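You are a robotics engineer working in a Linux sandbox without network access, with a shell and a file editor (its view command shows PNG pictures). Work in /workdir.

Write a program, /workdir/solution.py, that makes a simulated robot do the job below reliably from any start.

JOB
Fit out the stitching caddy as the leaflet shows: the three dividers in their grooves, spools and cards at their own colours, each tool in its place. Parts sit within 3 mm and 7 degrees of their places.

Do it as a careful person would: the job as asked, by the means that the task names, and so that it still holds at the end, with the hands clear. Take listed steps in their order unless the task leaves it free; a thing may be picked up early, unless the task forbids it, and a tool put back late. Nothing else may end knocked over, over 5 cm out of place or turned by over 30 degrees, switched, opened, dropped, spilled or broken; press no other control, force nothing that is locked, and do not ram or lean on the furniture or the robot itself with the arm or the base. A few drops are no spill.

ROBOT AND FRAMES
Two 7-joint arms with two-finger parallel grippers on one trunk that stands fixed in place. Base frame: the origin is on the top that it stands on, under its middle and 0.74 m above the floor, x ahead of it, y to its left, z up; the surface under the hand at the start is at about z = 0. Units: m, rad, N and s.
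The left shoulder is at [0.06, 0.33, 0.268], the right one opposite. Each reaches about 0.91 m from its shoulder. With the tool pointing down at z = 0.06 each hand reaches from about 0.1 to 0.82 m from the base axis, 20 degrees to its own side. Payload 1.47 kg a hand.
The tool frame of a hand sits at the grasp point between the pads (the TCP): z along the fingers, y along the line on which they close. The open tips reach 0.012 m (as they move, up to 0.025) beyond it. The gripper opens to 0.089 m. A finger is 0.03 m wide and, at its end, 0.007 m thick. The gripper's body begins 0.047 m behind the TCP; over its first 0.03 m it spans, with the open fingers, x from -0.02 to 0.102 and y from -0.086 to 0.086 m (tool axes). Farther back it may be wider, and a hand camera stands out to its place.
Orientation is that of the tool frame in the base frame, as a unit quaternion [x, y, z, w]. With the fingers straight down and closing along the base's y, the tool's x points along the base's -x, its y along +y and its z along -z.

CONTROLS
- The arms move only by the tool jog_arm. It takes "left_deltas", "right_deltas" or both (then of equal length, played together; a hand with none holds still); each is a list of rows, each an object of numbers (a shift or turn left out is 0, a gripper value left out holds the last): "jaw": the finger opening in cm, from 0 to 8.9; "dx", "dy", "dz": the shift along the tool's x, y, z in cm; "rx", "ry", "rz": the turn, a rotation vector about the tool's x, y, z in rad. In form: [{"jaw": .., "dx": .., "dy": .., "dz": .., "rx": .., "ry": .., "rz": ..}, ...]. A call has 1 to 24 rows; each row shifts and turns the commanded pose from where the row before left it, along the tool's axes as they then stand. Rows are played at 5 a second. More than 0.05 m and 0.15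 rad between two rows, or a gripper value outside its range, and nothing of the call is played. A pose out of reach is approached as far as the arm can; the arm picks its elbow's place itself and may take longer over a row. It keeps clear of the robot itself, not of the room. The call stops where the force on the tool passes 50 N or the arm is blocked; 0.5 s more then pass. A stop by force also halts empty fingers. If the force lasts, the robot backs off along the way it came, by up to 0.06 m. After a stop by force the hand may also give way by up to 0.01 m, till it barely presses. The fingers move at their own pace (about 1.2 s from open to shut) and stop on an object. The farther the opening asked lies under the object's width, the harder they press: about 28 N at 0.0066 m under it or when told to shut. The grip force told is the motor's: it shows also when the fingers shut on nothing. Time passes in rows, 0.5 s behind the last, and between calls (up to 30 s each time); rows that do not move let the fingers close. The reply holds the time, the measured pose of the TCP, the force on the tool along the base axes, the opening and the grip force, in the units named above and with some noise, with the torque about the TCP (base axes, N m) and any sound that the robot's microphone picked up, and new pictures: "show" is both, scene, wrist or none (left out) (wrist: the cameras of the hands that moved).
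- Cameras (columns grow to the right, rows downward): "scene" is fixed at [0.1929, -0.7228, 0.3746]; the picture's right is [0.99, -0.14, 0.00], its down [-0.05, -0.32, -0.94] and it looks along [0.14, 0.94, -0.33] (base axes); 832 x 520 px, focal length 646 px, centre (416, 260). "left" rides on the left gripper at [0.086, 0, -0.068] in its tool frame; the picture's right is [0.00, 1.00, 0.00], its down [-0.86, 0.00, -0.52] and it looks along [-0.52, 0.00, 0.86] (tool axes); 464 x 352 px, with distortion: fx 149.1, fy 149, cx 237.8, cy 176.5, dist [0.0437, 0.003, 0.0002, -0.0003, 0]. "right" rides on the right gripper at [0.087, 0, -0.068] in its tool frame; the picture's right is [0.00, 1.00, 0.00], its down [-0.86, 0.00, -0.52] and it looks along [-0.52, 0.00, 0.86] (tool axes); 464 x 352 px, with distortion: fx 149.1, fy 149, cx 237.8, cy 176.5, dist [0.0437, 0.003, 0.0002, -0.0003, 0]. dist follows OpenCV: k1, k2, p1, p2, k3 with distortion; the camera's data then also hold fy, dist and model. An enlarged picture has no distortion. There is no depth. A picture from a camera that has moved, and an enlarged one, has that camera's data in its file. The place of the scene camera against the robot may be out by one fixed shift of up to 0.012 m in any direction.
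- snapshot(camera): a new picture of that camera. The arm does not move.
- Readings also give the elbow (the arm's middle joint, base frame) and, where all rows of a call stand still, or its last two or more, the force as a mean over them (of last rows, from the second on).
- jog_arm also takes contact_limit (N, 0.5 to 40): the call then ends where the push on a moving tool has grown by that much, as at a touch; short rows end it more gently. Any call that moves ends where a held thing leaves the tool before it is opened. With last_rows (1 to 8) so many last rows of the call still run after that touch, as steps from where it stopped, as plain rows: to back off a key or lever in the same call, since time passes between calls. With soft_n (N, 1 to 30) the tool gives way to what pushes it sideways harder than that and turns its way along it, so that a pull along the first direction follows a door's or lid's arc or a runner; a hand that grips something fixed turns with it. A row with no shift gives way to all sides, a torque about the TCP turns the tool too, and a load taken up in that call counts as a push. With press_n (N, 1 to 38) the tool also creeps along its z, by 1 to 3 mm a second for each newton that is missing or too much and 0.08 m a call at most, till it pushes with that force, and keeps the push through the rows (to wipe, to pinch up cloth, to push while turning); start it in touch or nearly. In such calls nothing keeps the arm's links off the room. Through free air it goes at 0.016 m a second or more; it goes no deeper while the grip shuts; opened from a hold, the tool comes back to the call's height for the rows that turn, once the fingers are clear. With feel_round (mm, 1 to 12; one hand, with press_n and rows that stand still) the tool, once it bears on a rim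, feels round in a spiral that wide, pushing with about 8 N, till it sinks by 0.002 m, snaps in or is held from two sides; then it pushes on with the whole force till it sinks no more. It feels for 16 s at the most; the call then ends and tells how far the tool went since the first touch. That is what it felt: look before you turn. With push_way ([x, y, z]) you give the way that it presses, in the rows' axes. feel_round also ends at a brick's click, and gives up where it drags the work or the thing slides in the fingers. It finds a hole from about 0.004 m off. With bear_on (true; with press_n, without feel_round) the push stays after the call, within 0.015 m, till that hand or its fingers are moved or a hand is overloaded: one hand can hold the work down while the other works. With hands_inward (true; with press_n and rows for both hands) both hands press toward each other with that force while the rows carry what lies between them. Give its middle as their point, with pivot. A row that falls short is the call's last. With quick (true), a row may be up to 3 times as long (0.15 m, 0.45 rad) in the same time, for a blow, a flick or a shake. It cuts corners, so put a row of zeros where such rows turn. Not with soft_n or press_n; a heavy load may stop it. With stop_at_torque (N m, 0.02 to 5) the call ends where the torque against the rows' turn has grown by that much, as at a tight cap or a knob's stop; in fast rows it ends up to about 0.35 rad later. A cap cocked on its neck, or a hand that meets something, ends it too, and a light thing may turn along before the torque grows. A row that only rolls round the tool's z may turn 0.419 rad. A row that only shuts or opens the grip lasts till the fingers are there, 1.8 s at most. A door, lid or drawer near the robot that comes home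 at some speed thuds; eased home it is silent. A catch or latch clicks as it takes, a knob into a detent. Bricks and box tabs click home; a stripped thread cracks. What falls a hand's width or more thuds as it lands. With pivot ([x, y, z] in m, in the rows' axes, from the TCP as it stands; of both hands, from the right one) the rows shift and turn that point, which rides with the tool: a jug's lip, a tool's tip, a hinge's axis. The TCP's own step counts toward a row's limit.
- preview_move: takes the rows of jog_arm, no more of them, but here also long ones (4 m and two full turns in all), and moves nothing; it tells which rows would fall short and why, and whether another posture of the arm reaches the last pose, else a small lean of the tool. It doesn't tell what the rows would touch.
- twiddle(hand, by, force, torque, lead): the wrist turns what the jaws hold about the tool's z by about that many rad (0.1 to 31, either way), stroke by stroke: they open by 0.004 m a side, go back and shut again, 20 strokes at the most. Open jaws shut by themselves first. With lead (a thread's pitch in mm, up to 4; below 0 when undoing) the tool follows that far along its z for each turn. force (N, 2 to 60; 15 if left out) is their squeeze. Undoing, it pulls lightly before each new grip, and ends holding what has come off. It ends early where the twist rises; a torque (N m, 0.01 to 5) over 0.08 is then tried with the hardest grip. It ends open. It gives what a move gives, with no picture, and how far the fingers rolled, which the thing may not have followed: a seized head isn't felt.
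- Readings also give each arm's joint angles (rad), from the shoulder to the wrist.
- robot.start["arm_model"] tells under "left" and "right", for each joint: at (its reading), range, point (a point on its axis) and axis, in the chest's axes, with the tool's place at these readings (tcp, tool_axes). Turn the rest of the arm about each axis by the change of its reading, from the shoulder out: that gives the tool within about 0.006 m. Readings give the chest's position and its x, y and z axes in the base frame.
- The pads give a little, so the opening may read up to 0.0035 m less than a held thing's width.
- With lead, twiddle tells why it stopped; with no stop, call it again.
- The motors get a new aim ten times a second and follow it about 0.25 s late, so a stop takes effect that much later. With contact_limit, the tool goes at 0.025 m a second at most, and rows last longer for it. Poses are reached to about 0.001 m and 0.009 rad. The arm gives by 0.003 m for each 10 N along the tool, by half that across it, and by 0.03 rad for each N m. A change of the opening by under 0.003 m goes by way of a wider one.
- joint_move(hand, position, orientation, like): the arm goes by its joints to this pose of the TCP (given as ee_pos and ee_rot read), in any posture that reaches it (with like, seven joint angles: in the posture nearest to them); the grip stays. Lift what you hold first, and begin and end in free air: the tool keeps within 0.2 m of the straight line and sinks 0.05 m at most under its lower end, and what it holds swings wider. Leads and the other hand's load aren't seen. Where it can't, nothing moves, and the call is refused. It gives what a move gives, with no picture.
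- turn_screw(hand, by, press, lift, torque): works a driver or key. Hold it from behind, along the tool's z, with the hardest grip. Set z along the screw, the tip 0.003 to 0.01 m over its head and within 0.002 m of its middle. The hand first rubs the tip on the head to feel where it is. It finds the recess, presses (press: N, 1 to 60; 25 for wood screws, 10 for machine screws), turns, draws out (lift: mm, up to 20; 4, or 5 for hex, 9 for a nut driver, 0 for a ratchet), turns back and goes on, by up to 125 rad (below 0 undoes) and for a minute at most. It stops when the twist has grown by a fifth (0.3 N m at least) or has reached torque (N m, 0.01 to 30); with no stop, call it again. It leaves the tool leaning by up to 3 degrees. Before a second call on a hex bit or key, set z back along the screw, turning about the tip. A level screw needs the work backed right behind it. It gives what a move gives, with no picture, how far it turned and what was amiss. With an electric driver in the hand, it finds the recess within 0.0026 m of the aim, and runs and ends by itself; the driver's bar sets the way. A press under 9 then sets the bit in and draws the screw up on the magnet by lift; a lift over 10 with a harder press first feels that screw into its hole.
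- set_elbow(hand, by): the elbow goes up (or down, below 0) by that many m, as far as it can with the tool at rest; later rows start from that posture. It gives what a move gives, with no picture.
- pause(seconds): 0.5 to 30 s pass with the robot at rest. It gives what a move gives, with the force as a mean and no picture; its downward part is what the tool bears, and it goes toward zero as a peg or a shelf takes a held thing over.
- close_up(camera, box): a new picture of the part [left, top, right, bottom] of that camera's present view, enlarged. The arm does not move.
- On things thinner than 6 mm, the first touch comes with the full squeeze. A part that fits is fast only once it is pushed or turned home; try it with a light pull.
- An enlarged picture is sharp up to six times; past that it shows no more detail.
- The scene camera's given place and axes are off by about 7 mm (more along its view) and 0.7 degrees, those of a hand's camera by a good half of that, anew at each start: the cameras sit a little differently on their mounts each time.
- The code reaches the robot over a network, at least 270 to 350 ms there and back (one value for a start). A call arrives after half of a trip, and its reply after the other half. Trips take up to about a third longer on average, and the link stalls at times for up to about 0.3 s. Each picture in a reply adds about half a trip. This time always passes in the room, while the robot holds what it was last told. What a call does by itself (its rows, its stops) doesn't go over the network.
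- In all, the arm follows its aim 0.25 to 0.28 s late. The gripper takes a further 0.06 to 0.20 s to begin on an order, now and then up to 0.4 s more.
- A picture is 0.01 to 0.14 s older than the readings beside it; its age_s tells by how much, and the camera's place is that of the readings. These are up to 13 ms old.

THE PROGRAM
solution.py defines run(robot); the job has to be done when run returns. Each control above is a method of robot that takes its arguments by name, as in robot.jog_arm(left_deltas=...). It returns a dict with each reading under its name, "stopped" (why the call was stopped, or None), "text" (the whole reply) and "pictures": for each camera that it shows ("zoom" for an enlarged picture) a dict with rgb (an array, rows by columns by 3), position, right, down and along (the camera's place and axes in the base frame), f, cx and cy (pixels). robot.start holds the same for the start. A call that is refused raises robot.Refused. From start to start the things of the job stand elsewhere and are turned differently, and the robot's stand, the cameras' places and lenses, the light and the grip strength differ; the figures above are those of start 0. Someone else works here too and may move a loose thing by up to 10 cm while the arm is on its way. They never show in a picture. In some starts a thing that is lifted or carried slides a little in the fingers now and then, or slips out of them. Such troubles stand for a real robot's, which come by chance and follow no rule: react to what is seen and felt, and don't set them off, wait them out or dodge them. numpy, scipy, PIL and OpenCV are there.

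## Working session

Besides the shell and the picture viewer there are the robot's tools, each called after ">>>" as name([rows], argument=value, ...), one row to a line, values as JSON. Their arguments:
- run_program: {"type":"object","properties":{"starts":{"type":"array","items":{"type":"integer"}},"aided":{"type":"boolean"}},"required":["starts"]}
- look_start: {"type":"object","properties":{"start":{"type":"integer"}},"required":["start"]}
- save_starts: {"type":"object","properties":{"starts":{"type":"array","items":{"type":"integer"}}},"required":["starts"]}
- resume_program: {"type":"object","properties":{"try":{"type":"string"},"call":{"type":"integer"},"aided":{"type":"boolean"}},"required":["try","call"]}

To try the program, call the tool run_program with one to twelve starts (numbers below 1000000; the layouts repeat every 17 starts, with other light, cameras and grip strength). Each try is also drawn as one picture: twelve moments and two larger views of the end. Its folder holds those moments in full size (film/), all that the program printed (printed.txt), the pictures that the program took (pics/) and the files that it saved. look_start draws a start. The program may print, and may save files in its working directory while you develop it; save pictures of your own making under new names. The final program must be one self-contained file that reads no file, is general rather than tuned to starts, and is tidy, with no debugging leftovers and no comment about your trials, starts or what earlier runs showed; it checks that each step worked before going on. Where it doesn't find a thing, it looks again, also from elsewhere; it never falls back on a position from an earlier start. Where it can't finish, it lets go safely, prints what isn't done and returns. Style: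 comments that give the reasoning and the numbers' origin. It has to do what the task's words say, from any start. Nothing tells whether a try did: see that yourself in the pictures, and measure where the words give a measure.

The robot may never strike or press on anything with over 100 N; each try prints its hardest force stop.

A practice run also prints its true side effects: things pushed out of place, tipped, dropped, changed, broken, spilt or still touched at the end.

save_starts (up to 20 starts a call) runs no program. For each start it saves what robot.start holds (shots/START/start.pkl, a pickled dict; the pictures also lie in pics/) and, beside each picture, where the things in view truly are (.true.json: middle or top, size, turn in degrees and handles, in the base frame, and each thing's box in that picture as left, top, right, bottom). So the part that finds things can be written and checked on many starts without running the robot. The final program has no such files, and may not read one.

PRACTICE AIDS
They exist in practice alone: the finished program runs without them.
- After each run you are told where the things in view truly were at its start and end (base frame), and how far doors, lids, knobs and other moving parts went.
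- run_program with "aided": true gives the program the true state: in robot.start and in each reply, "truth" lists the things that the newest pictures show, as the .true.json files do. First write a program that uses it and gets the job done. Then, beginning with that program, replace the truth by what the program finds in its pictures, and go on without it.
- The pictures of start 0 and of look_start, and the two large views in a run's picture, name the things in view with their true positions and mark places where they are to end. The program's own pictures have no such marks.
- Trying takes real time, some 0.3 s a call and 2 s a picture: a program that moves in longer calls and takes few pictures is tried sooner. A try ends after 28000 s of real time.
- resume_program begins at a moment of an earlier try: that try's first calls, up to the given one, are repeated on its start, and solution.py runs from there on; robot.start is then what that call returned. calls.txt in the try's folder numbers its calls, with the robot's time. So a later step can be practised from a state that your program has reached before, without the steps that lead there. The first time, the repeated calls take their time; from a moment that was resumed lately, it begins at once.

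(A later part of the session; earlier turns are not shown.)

```bash
cd /workdir; cat src/70_scene.py src/75_grips.py
```

```text
# ---------------------------------------------------------------------------
# What is where, and where there is room for a hand.
# ---------------------------------------------------------------------------

# Where the hands look down from, as (hand, x, y, heading): from the front first, and if
# something is still missing, from the other side and farther out.
SURVEYS = [
    [("right", 0.39, -0.25, 0), ("left", 0.39, 0.25, 0), ("left", 0.39, 0.5, 0), ("right", 0.39, 0.0, 0)],
    [("left", 0.3, 0.68, 2.6), ("right", 0.3, -0.1, 2.6), ("right", 0.3, -0.68, -2.6), ("left", 0.3, 0.1, -2.6)],
    [("left", 0.3, 0.62, 0.3), ("right", 0.3, 0.05, 0.6), ("right", 0.3, -0.5, -0.3), ("left", 0.3, 0.1, -0.6)],
]
SURVEY_HEIGHT = 0.31
FARTHEST_VIEW = 0.48  # the leaflets lean back from about this far ahead


class Scene:
    def __init__(self, robot):
        self.hands = {side: Hand(robot, side) for side in ("left", "right")}
        self.caddy = Thing("caddy", caddy_shape(), "purple", 2 * math.pi)
        self.divider_rack = Thing("divider rack", rack_shape(321, 68, 8.8, "birch"), "birch", math.pi)
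        self.card_rack = Thing("card rack", rack_shape(124, 72, 10, "pine"), "pine", math.pi)
        # The post between the arms: its foot and bracket, and the pole above them.
        self.post = Thing("post", Shape().box((-65, 58), (-46, 46), (0, 125), "black")
                          .box((-40, 0), (-20, 20), (125, 450), "black"), None, 0)
        self.post.pose, self.post.lost = np.eye(4), False
        self.parts = parts_in_order()
        self.free_air = np.zeros((100, 200, 30), bool)    # in cubes of 1 cm

    def known(self, *but):
        things = [self.caddy, self.divider_rack, self.card_rack, self.post, *self.parts]
        return [thing for thing in things if not thing.lost and thing not in but]

    def other(self, hand):
        return self.hands["right" if hand.side == "left" else "left"]

    def seat(self, part):
        return self.caddy.pose @ part.seat

    def update_seated(self):
        for part in self.parts:
            if part.seated:
                part.pose = self.seat(part)

    # -- going to look

    def get_ready(self, hand, towards):
        """Bring a hand over that side of the table, with the other one out of the way."""
        self.other(hand).park()
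        hand.rise(0.2)
        if not hand.part:
            hand.swing(hand.station(np.clip(hand.polar(towards)[0], -1.3, 1.3), 0.36, 0.26))

    def circle(self, hand, centre):
        """Take a hand to places round a point, from which its camera looks at it aslant."""
        self.get_ready(hand, pose(centre))
        bearing = hand.polar(pose(centre))[0]
        for side, height in ((-1.3, 0.18), (0, 0.2), (1.3, 0.18), (0.6, 0.28), (-0.6, 0.28)):
            tool = pointing_down((*centre[:2], height), bearing + side) @ pose((0.01, 0, 0))
            offset = tool[:2, 3] - hand.shoulder
            tool[:2, 3] = hand.shoulder + unit(offset) * np.clip(np.linalg.norm(offset), 0.23, 0.58)
            tool[0, 3] = min(tool[0, 3], FARTHEST_VIEW)
            way = hand.route(hand.tool, tool)
            if self.crowding(way, WIDE_OPEN, hand.part).max() < math.inf and hand.reaches(way) and hand.move(*way):
                yield

    def views_of(self, centre, half=None):
        """Pictures of a point from three sides: of a box of that half size, or of all in view."""
        hands = sorted(self.hands.values(), key=lambda hand: hand.polar(pose(centre))[1])
        views = []
        for hand in [hand for hand in hands if hand.part] or hands:
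            for _ in itertools.islice(self.circle(hand, centre), 3):
                if not hand.part and hand.read("opening") < WIDE_OPEN - 0.003:
                    hand.set_jaw(WIDE_OPEN)
                views += hand.look_all_round() if half is None else [hand.look(box_round(centre, half))]
            if len(views) > 1:
                break
        return views

    def survey(self, stations):
        views = []
        for hand in self.hands.values():
            hand.rise(0.25)
            if not hand.part:
                hand.set_jaw(WIDE_OPEN)
        for side, x, y, heading in stations:
            hand, tool = self.hands[side], pointing_down((x, y, SURVEY_HEIGHT), heading)
            if gap(self.other(hand).tool, tool)[0] < 0.3:
                self.other(hand).park()
            if hand.swing(tool):
                views += hand.look_all_round()
        return views

    # -- the first look

    def within_reach(self, spots):
        near_caddy = self.caddy.pose is None or np.linalg.norm(spots - self.caddy.pose[:2, 3], axis=1) < 0.55
        return (spots[:, 0] > -0.04) & (spots[:, 0] < 0.66) & near_caddy

    def locate(self, thing, views, least):
        """Take the likeliest pose of a thing that stands on the table, if it has at least this merit."""
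        poses = standing_poses(views, thing, self.within_reach)
        found = max(likeliest(views, thing, poses, self.known(thing, self.post), 5), key=merit_of, default=None)
        if found and found.merit > least:
            thing.pose, thing.lost = found.pose, False
        return not thing.lost

    def take_stock(self):
        """Find the caddy, set the cameras right on it, and find all else."""
        views = []
        for stations in SURVEYS:
            views += self.survey(stations)
            for hand in self.hands.values():
                hand.camera.table = table_tone([view for view in views if view.camera is hand.camera] or views)
            if self.locate(self.caddy, views, 0.06):
                break
        else:
            raise Impasse("the caddy is nowhere to be seen")
        for hand in sorted(self.hands.values(), key=lambda hand: hand.polar(self.caddy.pose)[1]):
            self.calibrate(hand, views)
        self.locate(self.card_rack, views, 0.3)
        if self.locate(self.divider_rack, views, 0.3):
            self.locate_dividers(views)
        for part in self.parts:
            if part.key != "oak":
                self.locate(part, views, 0.12)
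        self.map_free_air(views)

    def locate_dividers(self, views):
        """Oak on birch shows no colour difference to speak of, so the dividers are looked for in
        the rack's slots: two short ones along one side, the long one along the other."""
        rack = self.divider_rack
        dividers = [part for part in self.parts if part.key == "oak"]
        views = [view for view in views if view.project(rack.cloud)[1].any()]
        trials = []
        for way_round in (0, math.pi):
            for part, slot in zip(dividers, ((-0.083, -0.023), (0.083, -0.023), (0, 0.023))):
                part.pose = rack.pose @ upright(0, 0, way_round) @ upright(*slot)
            share = fit(views, dividers, {part: doubts_of(part, part.pose, MM) for part in dividers}, (1.5, 1), [rack])
            trials.append((share, [part.pose for part in dividers]))
        for part, where in zip(dividers, max(trials, key=lambda trial: trial[0])[1]):
            part.pose, part.lost = where, False

    def calibrate(self, hand, survey):
        """Find how a camera sits on its mount: the caddy has to stand in one and the same place
        from whichever side the hand looks at it."""
        caddy = self.caddy
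        views, seen = [], []
        for _ in self.circle(hand, caddy.middle):
            view = hand.look(carry(caddy.pose, caddy.shape.corners))
            trial = Body(caddy.shape, caddy.pose)
            if lock_on([view], trial, (0.007, 0.007, 0.007, 0.012, 0.012, 0.03), tries=12) > 0.72:
                views.append(view)
                seen.append(inverse(view.pose) @ trial.pose)
            if len(views) == 3:
                break

        def misfit(x):
            corners = carry(caddy.pose @ upright(*x[6:]), caddy.shape.corners[:8])
            gaps = [carry(view.told @ nudge(x[:6]) @ where, caddy.shape.corners[:8]) - corners
                    for view, where in zip(views, seen)]
            return np.concatenate([np.ravel(gaps), 0.03 * x])

        x = least_squares(misfit, np.zeros(9)).x
        hand.camera.pose, caddy.pose = nudge(x[:6]), caddy.pose @ upright(*x[6:])
        # Views from one spot cannot tell a turn of the camera from one of the caddy; the survey's can.
        views += [view for view in survey if view.camera is hand.camera and view.project(caddy.middle)[1]]
        doubts = {caddy: doubts_of(caddy, caddy.pose, 0.003), hand.camera: [0.005] * 3 + [0.01] * 3}
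        return fit(views, [caddy], doubts, (3, 2, 1.5, 1, 1, 0.7))

    # -- seeing things in their places

    def see_caddy(self, views, doubt):
        """Fit the caddy to these pictures; False if it is not there."""
        caddy, before = self.caddy, self.caddy.pose
        caddy.lost = lock_on(views, caddy, doubts_of(caddy, before, doubt), self.known(caddy)) < 0.55
        if caddy.lost:
            caddy.pose = before
        self.update_seated()
        return not caddy.lost

    def views_of_caddy(self):
        return self.views_of(self.caddy.middle, np.ptp(self.caddy.cloud, axis=0) / 2 + 0.01)

    def in_place(self, part):
        """The job allows 3 mm and 7 degrees."""
        seat = self.seat(part)
        angle = min(gap(seat, part.pose @ spin)[1] if part.period else tilt_of(part.pose @ spin) for spin in part.alike)
        return np.linalg.norm(part.middle - carry(seat, part.shape.middle)) < 0.003 and angle < math.radians(7)

    def sits(self, part, views):
        """Whether these pictures show a part in its place."""
        part.pose = self.seat(part)
        part.seated = lock_on(views, part, part.snug, self.known(part), tries=8) > 0.62 and self.in_place(part)
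        part.lost = not part.seated
        return part.seated

    # -- looking for what has fallen or was moved

    def find_caddy(self):
        """Look closely where the caddy stood, and then wherever a survey shows it."""
        surveys = iter(SURVEYS)
        while not self.see_caddy(self.views_of_caddy(), 0.008):
            if not any(self.locate(self.caddy, self.survey(stations), 0.04) for stations in surveys):
                raise Impasse("the caddy is nowhere to be seen")
            self.update_seated()

    def find_again(self, part):
        """Look round where a part was last seen, then into the caddy, and then all over the table."""
        centres = [thing.middle for thing in (part, self.caddy) if thing.pose is not None]
        looks = itertools.chain(map(self.views_of, centres), map(self.survey, SURVEYS))
        if not any(self.pin_down(part, views) for views in looks):
            raise Impasse("it is nowhere to be seen")

    def findings(self, part, views, allowed):
        """Where these pictures may show a part, the likeliest first. It may also have dropped into
        its place, or back into the slot that it came from."""
        others = self.known(part, self.post)
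        for view in views:
            view.expect(others)
        found = likeliest(views, part, fallen_poses(views, part, allowed, Relief(others)), others, 6)
        for guess in (self.seat(part), part.stood):
            if guess is not None and allowed(guess[None, :2, 3])[0]:
                found.append(assess(views, part, guess, part.snug, others, tries=8))
        return sorted(found, key=merit_of, reverse=True)

    def pin_down(self, part, views):
        """Go to the likeliest spots in these pictures, till a close look shows the part."""
        reach, tried = part.shape.size / 2 + 0.015, []
        for rough in self.findings(part, views, self.within_reach):
            centre = carry(rough.pose, part.shape.middle)
            if rough.merit > 0.03 and len(tried) < 3 and all(math.dist(centre, spot) > 0.03 for spot in tried):
                tried.append(centre)
                close = self.views_of(centre, (reach, reach, 0.02))
                for found in self.findings(part, close, lambda spots: np.linalg.norm(spots - centre[:2], axis=1) < reach):
                    if found.share > 0.68 and found.merit > 0.06:
                        part.pose, part.lost = found.pose, False
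                        return True
        return False

    # -- room

    AIR_CORNER = np.array([-0.2, -1.0, 0.002])

    def map_free_air(self, views):
        """Air is free where some sight runs on through it to the bare table or to a known thing."""
        points = self.AIR_CORNER + np.moveaxis(np.indices(self.free_air.shape), 0, -1) * 0.01
        for view in views:
            mask = (view.likeness("table") > 0.35).astype(np.uint8)
            for thing in self.known(self.post):
                pixels = view.project(carry(thing.pose, thing.shape.corners))[0]
                cv2.fillConvexPoly(mask, cv2.convexHull(pixels.round().astype(np.int32)), 1)
            mask = cv2.morphologyEx(mask, cv2.MORPH_CLOSE, np.ones((7, 7), np.uint8)) * view.depth > 0
            pixels, inside = view.project(points)
            self.free_air[inside] |= mask[tuple(pixels[inside].astype(int).T[::-1])]

    def unseen(self, points):
        """Which points were not seen to be in free air: the leaflets and the things of other jobs
        may be there."""
        cubes = np.clip(np.round((points - self.AIR_CORNER) / 0.01), 0, np.subtract(self.free_air.shape, 1))
        return ~self.free_air[tuple(np.moveaxis(cubes.astype(int), -1, 0))]

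    def crowding(self, tools, opening, part):
        """For each tool pose at a part: 0 with room to spare, more where it is tight, and
        infinity where the hand would touch something else."""
        gripper = gripper_shape(round(opening / MM))
        cloud = np.vstack([thing.cloud for thing in self.known(part)])
        costs = []
        for tool in tools:
            corners = carry(tool, gripper.corners)
            low, high = corners.min(0), corners.max(0)
            near = cloud[((cloud > low - 0.008) & (cloud < high + 0.008)).all(1)]
            room = gripper.distance(carry(inverse(tool), near)).min() if len(near) else math.inf
            costs.append(4 * max(1 - room / 0.008, 0) ** 2 if room > 1.5 * MM and low[2] > MM else math.inf)
        probes = gripper.corners[gripper.corners[:, 2] > -0.12]
        return costs + 0.25 * self.unseen(np.array([carry(tool, probes) for tool in tools])).sum(1)

    def free_places(self, part, tilts):
        """Poses for a part over the bare table, at a few roomy spots within the reach of both hands.
        They lie 5 mm high: it does no harm if a leaning finger lands a little before the part."""
        rests = [part.resting(tilt, 0.005) for tilt in tilts]
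        grid = np.array([(x, self.caddy.pose[1, 3] + y, 0.002)
                         for x in np.arange(0.05, 0.6, 0.01) for y in np.arange(-0.5, 0.5, 0.01)])
        taken = cKDTree(np.vstack([grid[self.unseen(grid)]] + [thing.cloud for thing in self.known(part)])[:, :2])
        room = taken.query(grid[:, :2])[0]
        awkward = sum(np.minimum(np.abs(np.linalg.norm(grid[:, :2] - hand.shoulder, axis=1) - 0.45) / 0.25, 1) ** 2
                      for hand in self.hands.values())
        merit = np.minimum(room, 0.08) / 0.02 - awkward
        places = []
        for _ in range(5):
            spot = grid[merit.argmax()]
            merit[np.linalg.norm(grid - spot, axis=1) < 0.08] = -np.inf
            for rest, yaw in itertools.product(rests, np.arange(12) * math.pi / 6):
                centred = shifted(rest, -carry(rest, part.shape.middle) * (1, 1, 0))
                where = upright(*spot[:2], yaw) @ centred
                if taken.query(carry(where, part.shape.cloud[::8])[:, :2])[0].min() > 0.015:
                    places.append(where)
        return places


# ---------------------------------------------------------------------------
# Ways to hold a part.
# ---------------------------------------------------------------------------

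BITE = 0.008          # the pads reach this far past the point at which they hold
JAW_TO_TAKE = 0.011   # opening beyond a part's width on the way in
JAW_TO_LEAVE = 0.007  # when letting go in the caddy, and to take a part where room is short

# tool: the tool's pose in the part's frame. The pads close on width, from width + gap.
Grip = collections.namedtuple("Grip", "tool width gap cost")


def grips_at(tool, width, bites, cost):
    """The grips with the fingertips this far past a point, with the usual opening and a narrower one."""
    return [Grip(backed(tool, tip_depth(width) - bite), width, gap, cost + 200 * (BITE - bite) + narrow)
            for bite in bites for gap, narrow in ((JAW_TO_TAKE, 0), (JAW_TO_LEAVE, 1.5))]


def top_grips(part):
    """The grips with which a part can be set into the caddy: from above, leaning a little if need be."""
    grips = []
    for lean, along in itertools.product((0, -0.3, 0.3, -0.55, 0.55), (0, -0.022, 0.022)):
        if along == 0 or part.shape.size > 0.1:
            # A leaning finger's corner would reach down to a card's floss.
            hold = part.hold + (0.015 * abs(math.sin(lean)) if part.period else 0)
            grips += grips_at(pointing_down((along, 0, hold), 0, lean), part.width, [BITE], 70 * abs(along))
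    return grips


def side_grips(part, leans=np.arange(-6, 6) * math.pi / 6):
    """Grips round the waist of a turned part. A turn of the hand about the line of the pads then
    stands the part up. The shallow ones keep a finger's corner off the table."""
    return [grip for lean in leans
            for grip in grips_at(pointing_down(part.shape.middle, 0, lean), part.width, (BITE, 0.003, 0, -0.002), 0)]


def edge_grips(part):
    """Grips that come at the face of a flat part and close on two of its edges: a card's
    sides, or the top and the foot of a divider near its end."""
    half = part.shape.corners[:, 0].max()
    if part.reversible:
        width, places = 2 * half, [((0, 0, z), UP) for z in (0.023, 0.008)]
    else:
        width, places = 0.028, [((s * (half - inset), 0, 0.014), (1, 0, 0)) for s in SIDES for inset in (0.017, 0.03)]
    grips = []
    for (point, x), way, lean in itertools.product(places, SIDES, (0, -0.3, 0.3)):
        x, z = way * np.array(x), np.array([0, 1, 0])
        tool = pose(point, np.stack([x, np.cross(z, x), z], 1) @ turn([0, lean, 0]))
        grips += grips_at(tool, width, (0.004, 0.002, 0.0013, 0.0005, -0.002) if lean else (0.004, 0.002, 0.0013, 0.0005), 3 * abs(lean))
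    return grips
```

```bash
cd /workdir; cat src/80_job.py
```

```text
# ---------------------------------------------------------------------------
# The job: part by part, take it, carry it over, set it in, and check it.
# ---------------------------------------------------------------------------

TRAVEL = 0.135        # with the TCP this high the fingertips pass 25 mm over the fitted caddy
CLEARANCE = 0.014     # a carried part passes this high over other things
HOVER = 0.003         # a part is lined up with its foot this far over its holder
STEEPEST = 1.1        # the farthest that the tool may lean from straight down (rad)

# The part stands at start, which is its pose or one that looks alike; place is a tool pose.
Plan = collections.namedtuple("Plan", "cost hand grip start place")


class Job:
    def __init__(self, robot):
        self.scene = Scene(robot)
        self.chance = np.random.default_rng(0)
        self.unrest = 0       # after setbacks, chance has this much say in the choice of hand and grip

    # -- planning

    def ends(self, part, grip, wheres, gap):
        """For each hand: the poses of a part among these at which it can have that grip, as
        (cost, pose), the easiest first."""
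        hands = self.scene.hands.values()
        wheres = [where for where in wheres if (where @ grip.tool)[2, 2] < -math.cos(STEEPEST)]
        tools = [where @ grip.tool for where in wheres]
        costs = self.scene.crowding(tools, grip.width + gap, part) if tools else []
        result = {hand: [] for hand in hands}
        for hand, (where, tool, cost) in itertools.product(hands, zip(wheres, tools, costs)):
            if cost < math.inf and hand.strain(tool) < math.inf:
                result[hand].append((cost + hand.strain(tool) + 2 * (math.pi - tilt_of(tool)), where))
        return {hand: sorted(ends, key=lambda end: end[0]) for hand, ends in result.items()}

    def plans(self, part, grips, targets, hands=None):
        """The ways to take a part with one of these grips and bring it into one of these poses."""
        starts, result = [part.pose @ turned for turned in part.alike], []
        for grip in sorted(grips, key=lambda grip: grip.cost):
            if grip.cost > min((plan.cost for plan in result), default=math.inf) + 1:
                break
            picks = self.ends(part, grip, starts, grip.gap)
            places = self.ends(part, grip, targets, JAW_TO_LEAVE) if any(picks.values()) else picks
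            for hand in hands or picks:
                whim = self.chance.uniform(0, self.unrest)
                for (pick_cost, start), (place_cost, end) in itertools.product(picks[hand][:6], places[hand][:4]):
                    turning = abs(hand.polar(start @ grip.tool)[2] - hand.polar(end @ grip.tool)[2])
                    cost = grip.cost + pick_cost + place_cost + 0.1 * turning + whim
                    result.append(Plan(cost, hand, grip, start, end @ grip.tool))
        return result

    def first_in_reach(self, part, plans):
        """The easiest plan whose way the arm can really go."""
        plans = sorted(plans, key=lambda plan: plan.cost)
        for hand in dict.fromkeys(plan.hand for plan in plans):
            self.scene.get_ready(hand, part.pose)
            refused = []
            for plan in plans:
                pick = plan.start @ plan.grip.tool
                if plan.hand is not hand or len(refused) > 15 or any(
                        np.less(gap(tool, bad), (0.01, 0.2)).all() for tool in (pick, plan.place) for bad in refused):
                    continue
                over_pick, over_place = at_height(pick, TRAVEL + 0.02), at_height(plan.place, TRAVEL + 0.02)
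                way = hand.route(hand.tool, over_pick) + [pick]
                if not hand.reaches(way):
                    refused.append(pick)
                elif not hand.reaches(way + [over_pick] + hand.route(over_pick, over_place) + [plan.place]):
                    refused.append(plan.place)
                else:
                    return plan
        return None

    def seats(self, part):
        return [self.scene.seat(part) @ turned for turned in part.alike]

    def meeting(self, part, giver):
        """The poses in which a flat part is handed over: in the air between the arms, its top
        leaning by 45 degrees to the hand that takes it."""
        where = pose((0.33, 0, 0.18), turn([giver.sign * math.pi / 4, 0, 0]))
        return [where @ upright(0, 0, yaw) for yaw in (0, math.pi)]

    def handy_places(self, part, tilt, grips, hands):
        """Free places for a part that is tipped by this angle, where one of these hands can take
        it again with one of these grips."""
        places = self.scene.free_places(part, [tilt])
        ends = [end for grip in grips for hand, ends in self.ends(part, grip, places, grip.gap).items()
                if hand in hands for end in ends]
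        easy = {id(where): where for cost, where in ends if cost < min(end[0] for end in ends) + 1.5}
        return [where @ upright(0, 0, yaw) for where in easy.values() for yaw in (0, math.pi)]

    def options(self, part):
        """Plans, and what to do at their end, from the shortest way to the longest: straight to the
        part's place; from hand to hand; upright on to the table, to be taken anew; or at least out
        into the open, lying as one of those ways needs it."""
        scene, tops, seats = self.scene, top_grips(part), self.seats(part)
        yield self.plans(part, tops, seats), self.set_in
        setters = [hand for hand, ends in self.ends(part, tops[0], seats, JAW_TO_LEAVE).items() if ends]
        if part.period:
            grips, givers = edge_grips(part), [scene.other(hand) for hand in setters]
            yield [plan for giver in givers
                   for plan in self.plans(part, grips, self.meeting(part, giver), [giver])], self.hand_over
            lying = -math.pi / 2, [grip for grip in grips if grip.cost < 1], givers
        else:
            grips = side_grips(part)
            lying = math.pi / 2, side_grips(part, [math.pi / 3])[::2], scene.hands.values()
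        for rest in ((0, tops[:1], setters), lying):
            yield self.plans(part, tops + grips, self.handy_places(part, *rest)), self.set_down

    def choose(self, part):
        for plans, finish in self.options(part):
            if plan := self.first_in_reach(part, plans):
                return plan, finish
        raise Impasse("no hand can take it where it is")

    def place_for(self, hand, targets):
        """The easiest tool pose in reach that brings the held part into one of these poses."""
        for _, where in self.ends(hand.part, hand.grip, targets, JAW_TO_LEAVE)[hand][:12]:
            place = where @ hand.grip.tool
            if hand.reaches(hand.route(hand.tool, at_height(place, TRAVEL + 0.02)) + [place]):
                return place
        raise Setback("the hand cannot bring it there")

    # -- taking

    def pick(self, part, plan):
        hand, grip, scene = plan.hand, plan.grip, self.scene
        part.pose = plan.start
        hand.set_jaw(grip.width + grip.gap)
        # A hand's camera lies in the plane of a flat part that it takes, so it looks from aside first.
        asides = [at_height(part.pose @ grip.tool @ pose((0, s * 0.05, -0.08)), TRAVEL) for s in SIDES]
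        costs = scene.crowding(asides, grip.width + grip.gap, part) + [hand.strain(tool) for tool in asides]
        hand.move(*hand.route(hand.tool, asides[costs.argmin()]))
        views = [hand.look(box_round(part.middle, np.ptp(part.cloud, axis=0) / 2 + 0.015))]
        self.confirm(part, views)
        near = backed(part.pose @ grip.tool, self.depth_in(part, grip) + 0.012)
        self.carefully(hand, at_height(near, hand.tool[2, 3]))
        self.carefully(hand, near, touch=8)
        views.append(hand.look(box_round(part.middle, np.ptp(part.cloud, axis=0) / 2 + 0.01)))
        self.confirm(part, views)
        part.stood = part.pose
        self.grasp(hand, part, grip)

    @staticmethod
    def depth_in(part, grip):
        """How far the fingers have to go back along the tool to be clear of the part."""
        points = carry(inverse(grip.tool), part.shape.cloud)
        return tip_depth(grip.width) - points[np.abs(points[:, 0]) < 0.02, 2].min()

    def confirm(self, part, views):
        """Fit a part to all these pictures. The last one tells whether it is still there."""
        others = self.scene.known(part)
        lock_on(views, part, doubts_of(part, part.pose, 0.003), others)
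        if edges_met(views[-1:], part, others) < 0.5:
            part.lost = True
            raise Setback("it is not where it was")

    def grasp(self, hand, part, grip):
        target, start = part.pose @ grip.tool, hand.tool
        hand.move(backed(target, -carry(inverse(target), start[:3, 3])[2]), target, touch=3)
        # A touch just before the end is the table, under a part that lies flat.
        if carry(inverse(target), hand.tool[:3, 3])[2] < -0.0025 or not hand.close_on(part, grip):
            hand.move(start)
            part.lost = True
            raise Setback("the fingers did not get hold of it")

    # -- carrying

    def carefully(self, hand, *poses, touch=None):
        if not hand.move(*poses, touch=touch):
            raise Setback("the hand did not get through")

    def carry_over(self, hand, place):
        """Lift the part and bring it over a place, just clear of all on the way: should it slip,
        it does not fall far. Where the table was not seen, something 5 cm high may stand."""
        part, scene = hand.part, self.scene
        tools = np.array([hand.tool] + in_steps([hand.tool] + hand.route(hand.tool, place), 0.019, 0.085))
        load = np.vstack([carry(hand.in_hand, part.shape.cloud[::5]), gripper_shape(round(hand.grip.width / MM)).corners])
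        swept = np.array([carry(tool, load) for tool in tools])
        relief = Relief(scene.known(part, scene.post), margin=0.016)
        ground = np.maximum(relief.at(relief.index(swept)), 0.05 * scene.unseen(swept * (1, 1, 0)))
        needed = maximum_filter(tools[:, 2, 3] + (ground - swept[..., 2]).max(1) + CLEARANCE, 3)
        # Once up and once down: it does not dip between two high things.
        heights = np.minimum(np.maximum.accumulate(needed), np.maximum.accumulate(needed[::-1])[::-1])
        # By feel till it is out of its slot, or off whatever it lay against.
        self.carefully(hand, shifted(hand.tool, UP * CLEARANCE), touch=12)
        self.carefully(hand, *map(at_height, tools, heights))

    def see_in_hand(self, hand, views):
        """Fit the held part to these pictures. It may have slid along the pads or swung between them."""
        part, others = hand.part, self.scene.known(hand.part)
        axes = np.abs(hand.in_hand[:3, :3])
        firm, loose = (np.concatenate([np.multiply(shifts, MM) @ axes, turns @ axes * (1, 1, part.period > 0)])
                       for shifts, turns in (((0.7, 0.5, 0.7), (0.01, 0.012, 0.01)), ((5, 0.5, 5), (0.015, 0.12, 0.015))))
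        trial = Body(part.shape, part.pose)
        share = lock_on(views, part, firm, others, tries=2)
        if share < GOOD_FIT and (better := lock_on(views, trial, loose, others, tries=30)) > share + 0.05:
            share, part.pose = better, trial.pose
        hand.in_hand = inverse(hand.tool) @ part.pose
        if share < 0.5:
            raise Setback("it is not in the fingers as it was")

    def hand_over(self, giver, place):
        """Pass a flat part that is held by its edges to the other hand, which takes it by its top."""
        part, taker = giver.part, self.scene.other(giver)
        grip = top_grips(part)[0]
        self.carry_over(giver, place)
        self.see_in_hand(giver, [giver.look(box_round(part.middle, np.ptp(part.cloud, axis=0) / 2 + 0.01))])
        where = min((part.pose @ upright(0, 0, yaw) for yaw in (0, math.pi)), key=lambda w: taker.strain(w @ grip.tool))
        taker.set_jaw(grip.width + 2 * grip.gap)
        taker.swing(taker.station(0, 0.3, 0.3))
        self.carefully(taker, *taker.route(taker.tool, backed(where @ grip.tool, 0.1)), backed(where @ grip.tool, 0.03))
        part.pose = where
        self.grasp(taker, part, grip)
        giver.release(JAW_TO_TAKE)
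        giver.move(backed(giver.tool, 0.1))
        giver.park()
        self.set_in(taker, self.place_for(taker, self.seats(part)))

    def set_down(self, hand, place):
        """Put the held part on the table and leave it to settle."""
        part = hand.part
        self.carry_over(hand, place)
        hand.move(shifted(place, -UP * 0.015), touch=3)
        self.let_go(hand, JAW_TO_TAKE)
        part.lost = True

    def let_go(self, hand, gap):
        depth = self.depth_in(hand.part, hand.grip)
        hand.release(gap)
        hand.move(backed(hand.tool, depth + 0.01), touch=4)
        hand.rise(TRAVEL)

    # -- setting in

    def sight(self, hand, doubt):
        """See the held part and the caddy in the same pictures, so that the camera's errors cancel.
        False if the caddy is not there."""
        part, caddy = hand.part, self.scene.caddy
        seat = self.scene.seat(part)
        views = [hand.look(np.vstack([part.cloud, carry(seat, part.shape.cloud), box_round(seat[:3, 3], (0.04, 0.04, 0))]))]
        if part.shape.size > 0.1:
            views += [hand.look(box_round(carry(part.pose, [s * part.shape.size / 2, 0, 0.008]), 0.02)) for s in SIDES]
        if not self.scene.see_caddy(views, doubt):
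            return False
        self.see_in_hand(hand, views)
        return True

    def goal(self, hand, lift, lean=(0, 0)):
        """The tool pose that puts the held part this far over its seat, with the least turn."""
        part = hand.part
        seat = self.scene.seat(part)
        spin = yaw_of(inverse(seat) @ part.pose)
        if part.period:
            spin = round(spin / part.period) * part.period
        return seat @ upright(0, 0, spin, lift) @ nudge([0, 0, 0, *lean, 0]) @ inverse(hand.in_hand)

    def miss(self, hand):
        """How far the held part's foot is off its seat: along, across, and up."""
        return (inverse(self.scene.seat(hand.part)) @ hand.part.pose)[:3, 3]

    def line_up(self, hand):
        """The arm comes to rest up to half a millimetre off its aim, which is all the play that
        there is. Each slight lean about the part's foot brings it to rest anew."""
        part = hand.part
        for k in range(6):
            if np.linalg.norm(self.miss(hand)[:2] / part.play) < 0.6 + 0.08 * k:
                break
            lean = self.chance.uniform(-0.012, 0.012, 2) * (not part.period or (1, 0.3)) * (k > 0)
            hand.move(self.goal(hand, part.entry + HOVER, lean), touch=4)
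        hand.aim = hand.tool_reading

    def wiggle(self, hand, reach):
        """Shift the part to and fro under a light push, till it drops over the rim that it stands
        on. The three beats differ, so that both ends of a divider pass over their grooves."""
        part, beat = hand.part, np.arange(1, 25) * math.pi / 12
        swing = reach / (part.shape.size / 2) if part.shape.size > 0.1 else 0
        hand.press_through([part.pose @ upright(reach * math.sin(4 * t), reach * math.sin(3 * t), swing * math.sin(2 * t))
                            @ inverse(hand.in_hand) for t in beat], 3)

    def push_home(self, hand):
        """Lower the part by feel. True once it stands on the floor of its place."""
        for reach in (0.0013, 0.0013, 0.0022, None):
            above_rim = self.miss(hand)[2] - hand.part.entry + 0.003
            if above_rim < 0 or hand.move(shifted(hand.tool, -UP * above_rim), touch=3, step=0.001):
                hand.move(shifted(hand.tool, -UP * (self.miss(hand)[2] + 0.003)), touch=4, step=0.002)
            if self.miss(hand)[2] < 0.3 * hand.part.entry:
                return True
            if reach:
                self.wiggle(hand, reach)
        # The part may sit deeper in the fingers than it seemed: the picture decides.
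        part, scene = hand.part, self.scene
        views = [hand.look(box_round(part.middle, part.shape.size / 2 + 0.02))]
        seated = Body(part.shape, self.goal(hand, 0) @ hand.in_hand)
        return scene.see_caddy(views, 0.002) and lock_on(
            views, seated, doubts_of(part, np.eye(4), MM), scene.known(part), tries=2) > GOOD_FIT

    def set_in(self, hand, place):
        part, scene = hand.part, self.scene
        self.carry_over(hand, place)
        for _ in range(4):
            if self.sight(hand, 0.003):
                hover = self.goal(hand, part.entry + HOVER)
                hand.move(at_height(hover, hand.tool[2, 3]), hover, touch=4)
            if scene.caddy.lost or not self.sight(hand, 0.001):
                scene.find_caddy()
                self.carry_over(hand, self.place_for(hand, self.seats(part)))
                continue
            self.line_up(hand)
            if self.push_home(hand):
                self.let_go(hand, JAW_TO_LEAVE)
                return self.check(hand, part)
            hand.move(shifted(hand.tool, UP * (part.entry + 0.012 - self.miss(hand)[2])), touch=12)
        raise Setback("it does not go in")

    # -- checking

    def check(self, hand, part):
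        """Look at the part just set in, from a little aside, so that a flat one shows its face."""
        scene = self.scene
        hand.move(min((hand.tool @ pose((0, s * 0.04, 0)) for s in SIDES), key=hand.strain))
        part.pose = scene.seat(part)
        views = [hand.look(np.vstack([part.cloud, box_round(part.pose[:3, 3], (0.04, 0.04, 0))]))]
        if not (scene.see_caddy(views, 0.002) and scene.sits(part, views)):
            part.lost = True
            raise Setback("it is not seen to sit in its place")

    def inspect(self):
        """Look the whole caddy over: a part may have been knocked or moved since it was set in."""
        scene = self.scene
        if not scene.see_caddy(views := scene.views_of_caddy(), 0.003):
            scene.find_caddy()
            views = scene.views_of_caddy()
        for part in scene.parts:
            if part.seated:
                scene.sits(part, views)

    # -- the whole

    def advance(self, part):
        """Bring a part into its place, or at least to where that is easier."""
        scene = self.scene
        if scene.caddy.lost:
            scene.find_caddy()
        if part.lost:
            scene.find_again(part)
        part.seated = scene.in_place(part)
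        if not part.seated:
            plan, finish = self.choose(part)
            self.pick(part, plan)
            finish(plan.hand, plan.place)

    def regroup(self):
        """After a setback: both hands empty and clear of the table."""
        for hand in self.scene.hands.values():
            try:
                if hand.part:
                    self.scene.other(hand).park()
                    places = self.scene.free_places(hand.part, (0, -math.pi / 2, math.pi / 2))
                    self.set_down(hand, self.place_for(hand, places))
            except Setback:
                if hand.part:
                    hand.part.lost = True
                    hand.move(shifted(hand.tool, -UP * hand.part.cloud[:, 2].min()), touch=3)
                    self.let_go(hand, JAW_TO_TAKE)
            if hand.read("gripper_force") > 5:    # shut after a slip: a corner may still be pinched
                hand.release(JAW_TO_LEAVE)
            hand.rise(TRAVEL)

    def fit_in(self, part):
        for attempt in range(8):
            self.unrest = max(attempt - 2, 0) * 1.5
            try:
                self.advance(part)
            except Setback as setback:
                print(f"{part.name}: {setback}")
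                self.regroup()
                if isinstance(setback, Impasse):
                    part.lost = True
                    return
            if part.seated:
                return

    def run(self):
        """The handle divider locks the short ones and is in the way of the hands, so it goes in
        only when all else has been seen in its place."""
        self.scene.take_stock()
        *others, handle = self.scene.parts
        for _ in range(5):
            due = [part for part in others if not part.seated] or [handle] * (not handle.seated)
            if not due:
                return
            for part in due:
                self.fit_in(part)
            self.inspect()

    def finish(self):
        self.regroup()
        for hand in self.scene.hands.values():
            hand.park()
        left = [part.name for part in self.scene.parts if not part.seated]
        print("not done: " + ", ".join(left) if left else "all parts are in their places")


def run(robot):
    job = Job(robot)
    try:
        job.run()
    except Setback as setback:
        print(setback)
    job.finish()
```

```bash
cd /workdir; cat dev/hooks.py dev/lib.py dev/ed.py dev/sumlog.py dev/ov.py dev/replay.py dev/t_truth.py; ls runs; du -sh runs; df -h /workdir | tail -1
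```

```text
# ======================= development hooks (not part of the program) =======================
import pickle as _pk, time as _time, traceback as _tb, os as _os, builtins as _bi
_LOG=open('log.txt','w'); _REC=[]; _N=[0]; _T0=_time.process_time()
def _log(*a): _LOG.write(f'[{len(_REC)}] '+' '.join(str(x) for x in a)+'\n'); _LOG.flush()
def print(*a,**k): _log('PRINT',*a); (_bi.print(*a,**k) if not _QUIET or 'in place' not in str(a[0]) else None)
_QUIET=True
def _r(x,n=1,k=1000): return np.round(np.asarray(x,float)*k,n).tolist()
def _p(P): return f'{_r(P[:3,3])} rot {_r(np.degrees(rotation_of(P)),1,1)}'
class _Rec:
    def __init__(s,robot): s._r=robot; s.start=robot.start; s.Refused=robot.Refused
    def __getattr__(s,name):
        def call(**kw):
            try: r=getattr(s._r,name)(**kw)
            except s.Refused as e: _REC.append((name,kw,('refused',str(e)))); _log(name,'REFUSED',str(e)[:200]); raise
            c={k:v for k,v in r.items() if k not in('pictures','arm_model')}
            c['pictures']={k:{**p,'rgb':cv2.imencode('.png',np.asarray(p['rgb']))[1]} for k,p in (r.get('pictures') or {}).items()}
            _REC.append((name,kw,c))
            if name=='close_up' and r.get('truth') and _JOB:
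                for hh in _JOB[0].scene.hands.values():
                    if hh.part: t=min(r['truth'],key=lambda t:np.linalg.norm(np.array(t.get('centre',(9,9,9)))-hh.part.middle)); _log('  truth-belief',t['name'],_r(hh.tool[:3,:3].T@(t['centre']-hh.part.middle)),t['tilt'],round(math.degrees(tilt_of(hh.part.pose))))
            if name in('jog_arm','joint_move'):
                h=kw.get('hand') or ('left' if 'left_deltas' in kw else 'right')
                _log(name[:3],h[0],len(kw.get(h+'_deltas',[])),{k:v for k,v in kw.items() if k in('contact_limit','press_n','soft_n','feel_round')} or '','t',r['clock'],_r(r[h+'_ee_pos']),'F',r[h+'_wrist_force'],'o',_r(r[h+'_opening']),r[h+'_gripper_force'],'q7',r[h+'_joint angles'][6],('STOP '+r['stopped'][:(40 if 'as much as was asked' in r['stopped'] else 300)]) if r['stopped'] else '',('SOUND '+str(r['sound'])) if r.get('sound') else '')
                if 'feel_round' in kw or (r['stopped'] and 'as much as was asked' not in r['stopped']): _log('   TEXT',[l for l in r['text'].split('\n') if not l.startswith(('left','right','chest','clock'))])
            elif name=='preview_move' and 'fall short' in r['text']: _log('preview',r['text'][:230].replace('\n',' '))
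            return r
        return call
def _overlay(v,bodies,others,text):
    im=cv2.resize(v.rgb,None,fx=1.5,fy=1.5,interpolation=cv2.INTER_CUBIC)
    for b in bodies:
        P,_,sh=b.shape.all_edges(carry(inverse(b.pose),v.pose[:3,3])); P=carry(b.pose,P[sh]); px,ins=v.project(P)
        k=np.flatnonzero(ins); k=k[~v.hidden(P[k],{*bodies,*others})]
        for u in px[k]: cv2.circle(im,tuple(np.round(((u+0.5)*1.5-0.5)*8).astype(int)),7,(0,255,255),-1,cv2.LINE_AA,3)
    cv2.putText(im,text,(4,16),0,0.55,(255,0,0),2); return im
_FITS=[]; _SEARCHES=[]; _STATES=[]; _JOB=[]
_vinit=View.__init__
def _vi(s,*a,**k): _vinit(s,*a,**k); s.idx=len(_REC)-1
View.__init__=_vi
def _vd(v): return dict(idx=v.idx,cam=v.camera.pose.copy(),table=getattr(v.camera,'table',None),tool=v.fingers.pose,opening=float(np.abs(v.fingers.shape.corners[:8,1]).min()*2000))
def _state(sc): return dict(n=len(_REC),things=[(t.name,None if t.pose is None else t.pose.copy(),t.lost,getattr(t,'seated',None)) for t in [sc.caddy,sc.divider_rack,sc.card_rack,*sc.parts]],cams={k:(h.camera.pose.copy(),getattr(h.camera,'table',None),h.trim) for k,h in sc.hands.items()},views=[_vd(v) for v in sc.views])
_lock=lock_on
def lock_on(views,thing,doubt,others=(),tries=4,**kw):
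    P=thing.pose.copy(); q=_lock(views,thing,doubt,others,tries,**kw)
    if tries>1:
        name=getattr(thing,'name','trial'); _N[0]+=1
        _log(f'  fit#{_N[0]}',name,f'q={q:.2f}',f'col={colour_score(views,thing.shape,thing.pose[None],0.05)[0]:.2f}','moved',_p(inverse(P)@thing.pose))
        _FITS.append(dict(n=_N[0],name=name,q=q,start=P,pose=thing.pose.copy(),doubt=doubt,views=[_vd(v) for v in views],others=[(getattr(o,'name',''),o.pose.copy()) for o in others]))
        _os.makedirs('ov',exist_ok=True); cv2.imwrite(f'ov/{_N[0]:03d}.jpg',_overlay(views[-1],[thing],others,f'{_N[0]} {name} {q:.2f}')[:,:,::-1])
    return q
_search=search
def search(views,thing,*a,**k):
    r=_search(views,thing,*a,**k); _log('  search',thing.name,len(views),[(round(float(m),2),round(q,2),_r(carry(p,thing.shape.middle),0),round(math.degrees(tilt_of(p)))) for m,q,p in r[:4]],'cpu',round(_time.process_time()-_T0)); _SEARCHES.append(dict(n=len(_REC),name=thing.name,views=[_vd(v) for v in views],found=[tuple(f) for f in r],state=_state(_JOB[0].scene))); return r
def _wrap(cls,name,after=None,before=None):
    f=getattr(cls,name)
    def g(self,*a,**k):
        if before: before(self,*a,**k)
        r=f(self,*a,**k)
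        if after: after(self,r,*a,**k)
        return r
    setattr(cls,name,g)
_wrap(Scene,'calibrate',lambda s,r,h:_log('CAL',h.side,r,_p(h.camera.pose),'caddy',_p(s.caddy.pose)))
def _plan(s,r,p):
    r,f=r; k=r.start@r.grip.tool
    _log('PLAN',p.name,r.hand.side,round(r.cost,2),f.__name__,'pick',_r(k[:3,3],0),_r(r.hand.polar(k),2,1),'place',_r(r.place[:3,3],0),_r(r.hand.polar(r.place),2,1),'z',_r(k[:3,2],2,1),_r(r.place[:3,2],2,1),'gap',r.grip.gap,'cpu',round(_time.process_time()-_T0))
_wrap(Job,'choose',_plan,before=lambda s,p,*a:_STATES.append((p.name,_state(s.scene))))
_wrap(Job,'fit_in',before=lambda s,p:_log('=====',p.name,'cpu',round(_time.process_time()-_T0)))
_wrap(Job,'__init__',lambda s,r,*a:_JOB.append(s))
_wrap(Job,'sits',lambda s,r,p,*a:_log('SITS',p.name,r,_r(s.scene.off_seat(p)[0]),round(math.degrees(s.scene.off_seat(p)[1]),1)))
_wrap(Job,'sight',lambda s,r,h,*a:_log('  miss',_r(s.miss(h),2),'in hand',_p(h.in_hand@pose(axes=DOWN))))
_wrap(Job,'line_up',lambda s,r,h,*a:_log('  lined',_r(s.miss(h),2)))
_run=run
def run(robot):
    try: _run(_Rec(robot))
    except Exception: _log(_tb.format_exc()); _bi.print(_tb.format_exc()[-900:])
    finally:
        st={k:v for k,v in robot.start.items()}
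        _pk.dump((st,_REC),open('rec.pkl','wb')); _pk.dump((_FITS,_STATES),open('fits.pkl','wb')); _pk.dump(_SEARCHES,open('searches.pkl','wb')); _log('END cpu',round(_time.process_time()-_T0))
import pickle,glob,json,sys,re,time,os
for f in sorted(glob.glob('/workdir/src/*.py')): exec(compile(open(f).read(),f,'exec'))
from mont import mont
def draw(v,bodies,others=(),scale=2,col=(0,255,255),im=None):
    if im is None: im=cv2.resize(v.rgb,None,fx=scale,fy=scale,interpolation=cv2.INTER_CUBIC)
    for b in bodies:
        P,_,sh=b.shape.all_edges(carry(inverse(b.pose),v.pose[:3,3])); P=carry(b.pose,P[sh]); px,ins=v.project(P)
        k=np.flatnonzero(ins); k=k[~v.hidden(P[k],{*bodies,*others})]
        for u in px[k]: cv2.circle(im,tuple(np.round(((u+0.5)*scale-0.5)*8).astype(int)),6,col,-1,cv2.LINE_AA,3)
    return im
class Run:
    """Recorded run: views and states."""
    def __init__(s,name):
        s.start,s.rec=pickle.load(open(f'/workdir/runs/{name}/rec.pkl','rb')); s.fits,s.states=pickle.load(open(f'/workdir/runs/{name}/fits.pkl','rb')); s.name=name
    def view(s,d,cam=None):
        p=s.rec[d['idx']][2]['pictures']['zoom']; p={**p,'rgb':cv2.imdecode(p['rgb'],1)}
        if cam is None: cam=Body(where=d['cam']); cam.table=d['table']
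        v=View(p,cam); v.fingers=Body(gripper_shape(round(d['opening']),False),d['tool']); v.idx=d['idx']; return v
    def view_at(s,i,state=-1):
        side=s.rec[i][1]['camera']; cp,tb,_=s.states[state][1]['cams'][side]
        r=next(s.rec[k][2] for k in range(i,-1,-1) if isinstance(s.rec[k][2],dict) and side+'_opening' in s.rec[k][2])
        v=s.view(dict(idx=i,cam=cp,table=tb,opening=r[side+'_opening']*1000,tool=np.eye(4))); v.fingers.pose=v.told@inverse(CAMERA_SEAT); return v
    def job(s,k):
        class R: start=s.start; Refused=ValueError
        job=Job(R()); sc=job.scene; st=s.states[k][1]
        for t,(n,p,lost,seated) in zip([sc.caddy,sc.divider_rack,sc.card_rack,*sc.parts],st['things']): t.pose,t.lost=p,lost; t.seated=seated
        for side,h in sc.hands.items(): h.camera.pose,h.camera.table,h.trim=st['cams'][side]
        sc.views=[s.view(d,sc.hands[s.rec[d['idx']][1]['camera']].camera) for d in st['views']]
        s0=s.states[0][1]; keep=[(t,t.pose,t.lost) for t in sc.parts]
        for t,(n,p,lost,_) in zip(sc.parts,s0['things'][3:]): t.pose,t.lost=p,lost
        sc.mark_open_sight(sc.views)
        for t,p,l in keep: t.pose,t.lost=p,l
        return job
def edit(p,*pairs):
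    p='/workdir/'+p; s=open(p).read()
    for a,b in pairs:
        assert s.count(a)>=1,(p,a)
        s=s.replace(a,b)
    open(p,'w').write(s)
def swap(p,start,end,new):
    p='/workdir/'+p; s=open(p).read(); a=s.index(start); b=s.index(end,a) if end else len(s)
    open(p,'w').write(s[:a]+new+s[b:])
import sys,re,glob
# one line a part: fits (q), entries, prints
for d in sys.argv[1:]:
  for f in sorted(glob.glob(f'runs/{d}*/log.txt')):
    print('##',f.split('/')[1]); line=''
    for l in open(f):
        n=l[:l.find(']')+1]
        if '=====' in l: 
            if line: print(line)
            line=n+' '.join(l.split()[2:-2])+':'
        elif 'PLAN' in l: line+=' '+re.search(r'(left|right) [\d.]+ \w+',l).group(0)
        elif 'fit#' in l and line:
            m=re.search(r'fit#(\d+) (.*) q=([-\d.]+)',l); line+=(' c' if m[2]=='caddy' else ' #'+m[1]+':')+m[3][-2:]
        elif 'lined' in l: line+=' L'+re.search(r'lined \[([^,]*, [^,]*)',l)[1].replace(' ','')
        elif 'STOP' in l: line+=' S('+re.search(r', ([-\d.]+)\] F',l)[1]+')'
        elif 'press_n' in l: line+=' W'
        elif 'SITS' in l: line+=' '+'/'.join(l.split()[-3:])
        elif '  search' in l and line: line+=' ?'
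        elif 'PRINT' in l: line+=' >'+l.split('PRINT')[1].split(':',1)[-1].strip()[:48]
        elif 'END' in l or 'Error' in l: line+=' '+l.strip()
    print(line)
import sys,cv2,glob
from mont import mont
d=sys.argv[1]; ids=[]
for a in sys.argv[2].split(','):
    ids+=list(range(int(a.split('-')[0]),int(a.split('-')[-1])+1))
ims=[cv2.imread(f'runs/{d}/ov/{i:03d}.jpg') for i in ids]; ims=[i[:,:,::-1] for i in ims if i is not None]
cols=int(sys.argv[3]) if len(sys.argv)>3 else 3
mont(ims,cols,'dev/a.png',min(1,1800/cols/696))
# replays a recorded run against the present solution.py (offline), writing hooks' files to /tmp/replay/<run>
import sys,os,pickle,cv2,shutil
run=sys.argv[1]; st,rec=pickle.load(open(f'/workdir/runs/{run}/rec.pkl','rb'))
src=open(sys.argv[2] if len(sys.argv)>2 else '/workdir/solution.py').read()
os.makedirs(f'/tmp/replay/{run}',exist_ok=True); os.chdir(f'/tmp/replay/{run}')
class R:
    class Refused(Exception): pass
    start=st; i=0
    def __getattr__(s,name):
        def call(**kw):
            n,_,r=rec[R.i]; R.i+=1
            assert n==name,(R.i,n,name)
            if isinstance(r,tuple): raise R.Refused(r[1])
            return {**r,'pictures':{k:{**p,'rgb':cv2.imdecode(p['rgb'],1)} for k,p in r['pictures'].items()}}
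        return call
g={'__name__':'sol'}; exec(compile(src,'solution.py','exec'),g); g['run'](R())
shutil.copy('fits.pkl',f'/workdir/runs/{run}/fits.pkl')
import sys,pickle,numpy as np
# truth changes: name substring, call range
name=sys.argv[1]; key=sys.argv[2]; a,b=(int(x) for x in sys.argv[3].split('-')) if len(sys.argv)>3 else (0,99999)
start,rec=pickle.load(open(f'runs/{name}/rec.pkl','rb'))
last={}
for i,(nm,kw,r) in enumerate(rec):
    if isinstance(r,dict):
        for t in r.get('truth') or []:
            if key in t['name'] and 'centre' in t:
                c=t.get('centre'); k=(t['name'],round(c[0],2),round(c[1],2))
                s=(tuple(round(x,3) for x in c),t.get('yaw'),t.get('tilt'))
                if last.get(k)!=s:
                    last[k]=s
                    if a<=i+1<=b: print(i+1,t['name'],*s)
002_start1
003_start0
004_start0
005_start0
006_start0
007_start7
008_start1
008_start4
008_start6
008_start9
009_start12
009_start14
009_start15
009_start2
009_start3
009_start5
010_start0
011_start0
012_start0
012_start1
012_start2
012_start3
013_start0
014_start0
014_start3
015_start0
016_start0
016_start1
016_start12
016_start2
016_start5
016_start9
1.9G	runs
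/dev/vda        252G  3.5G   78G   5% /
```

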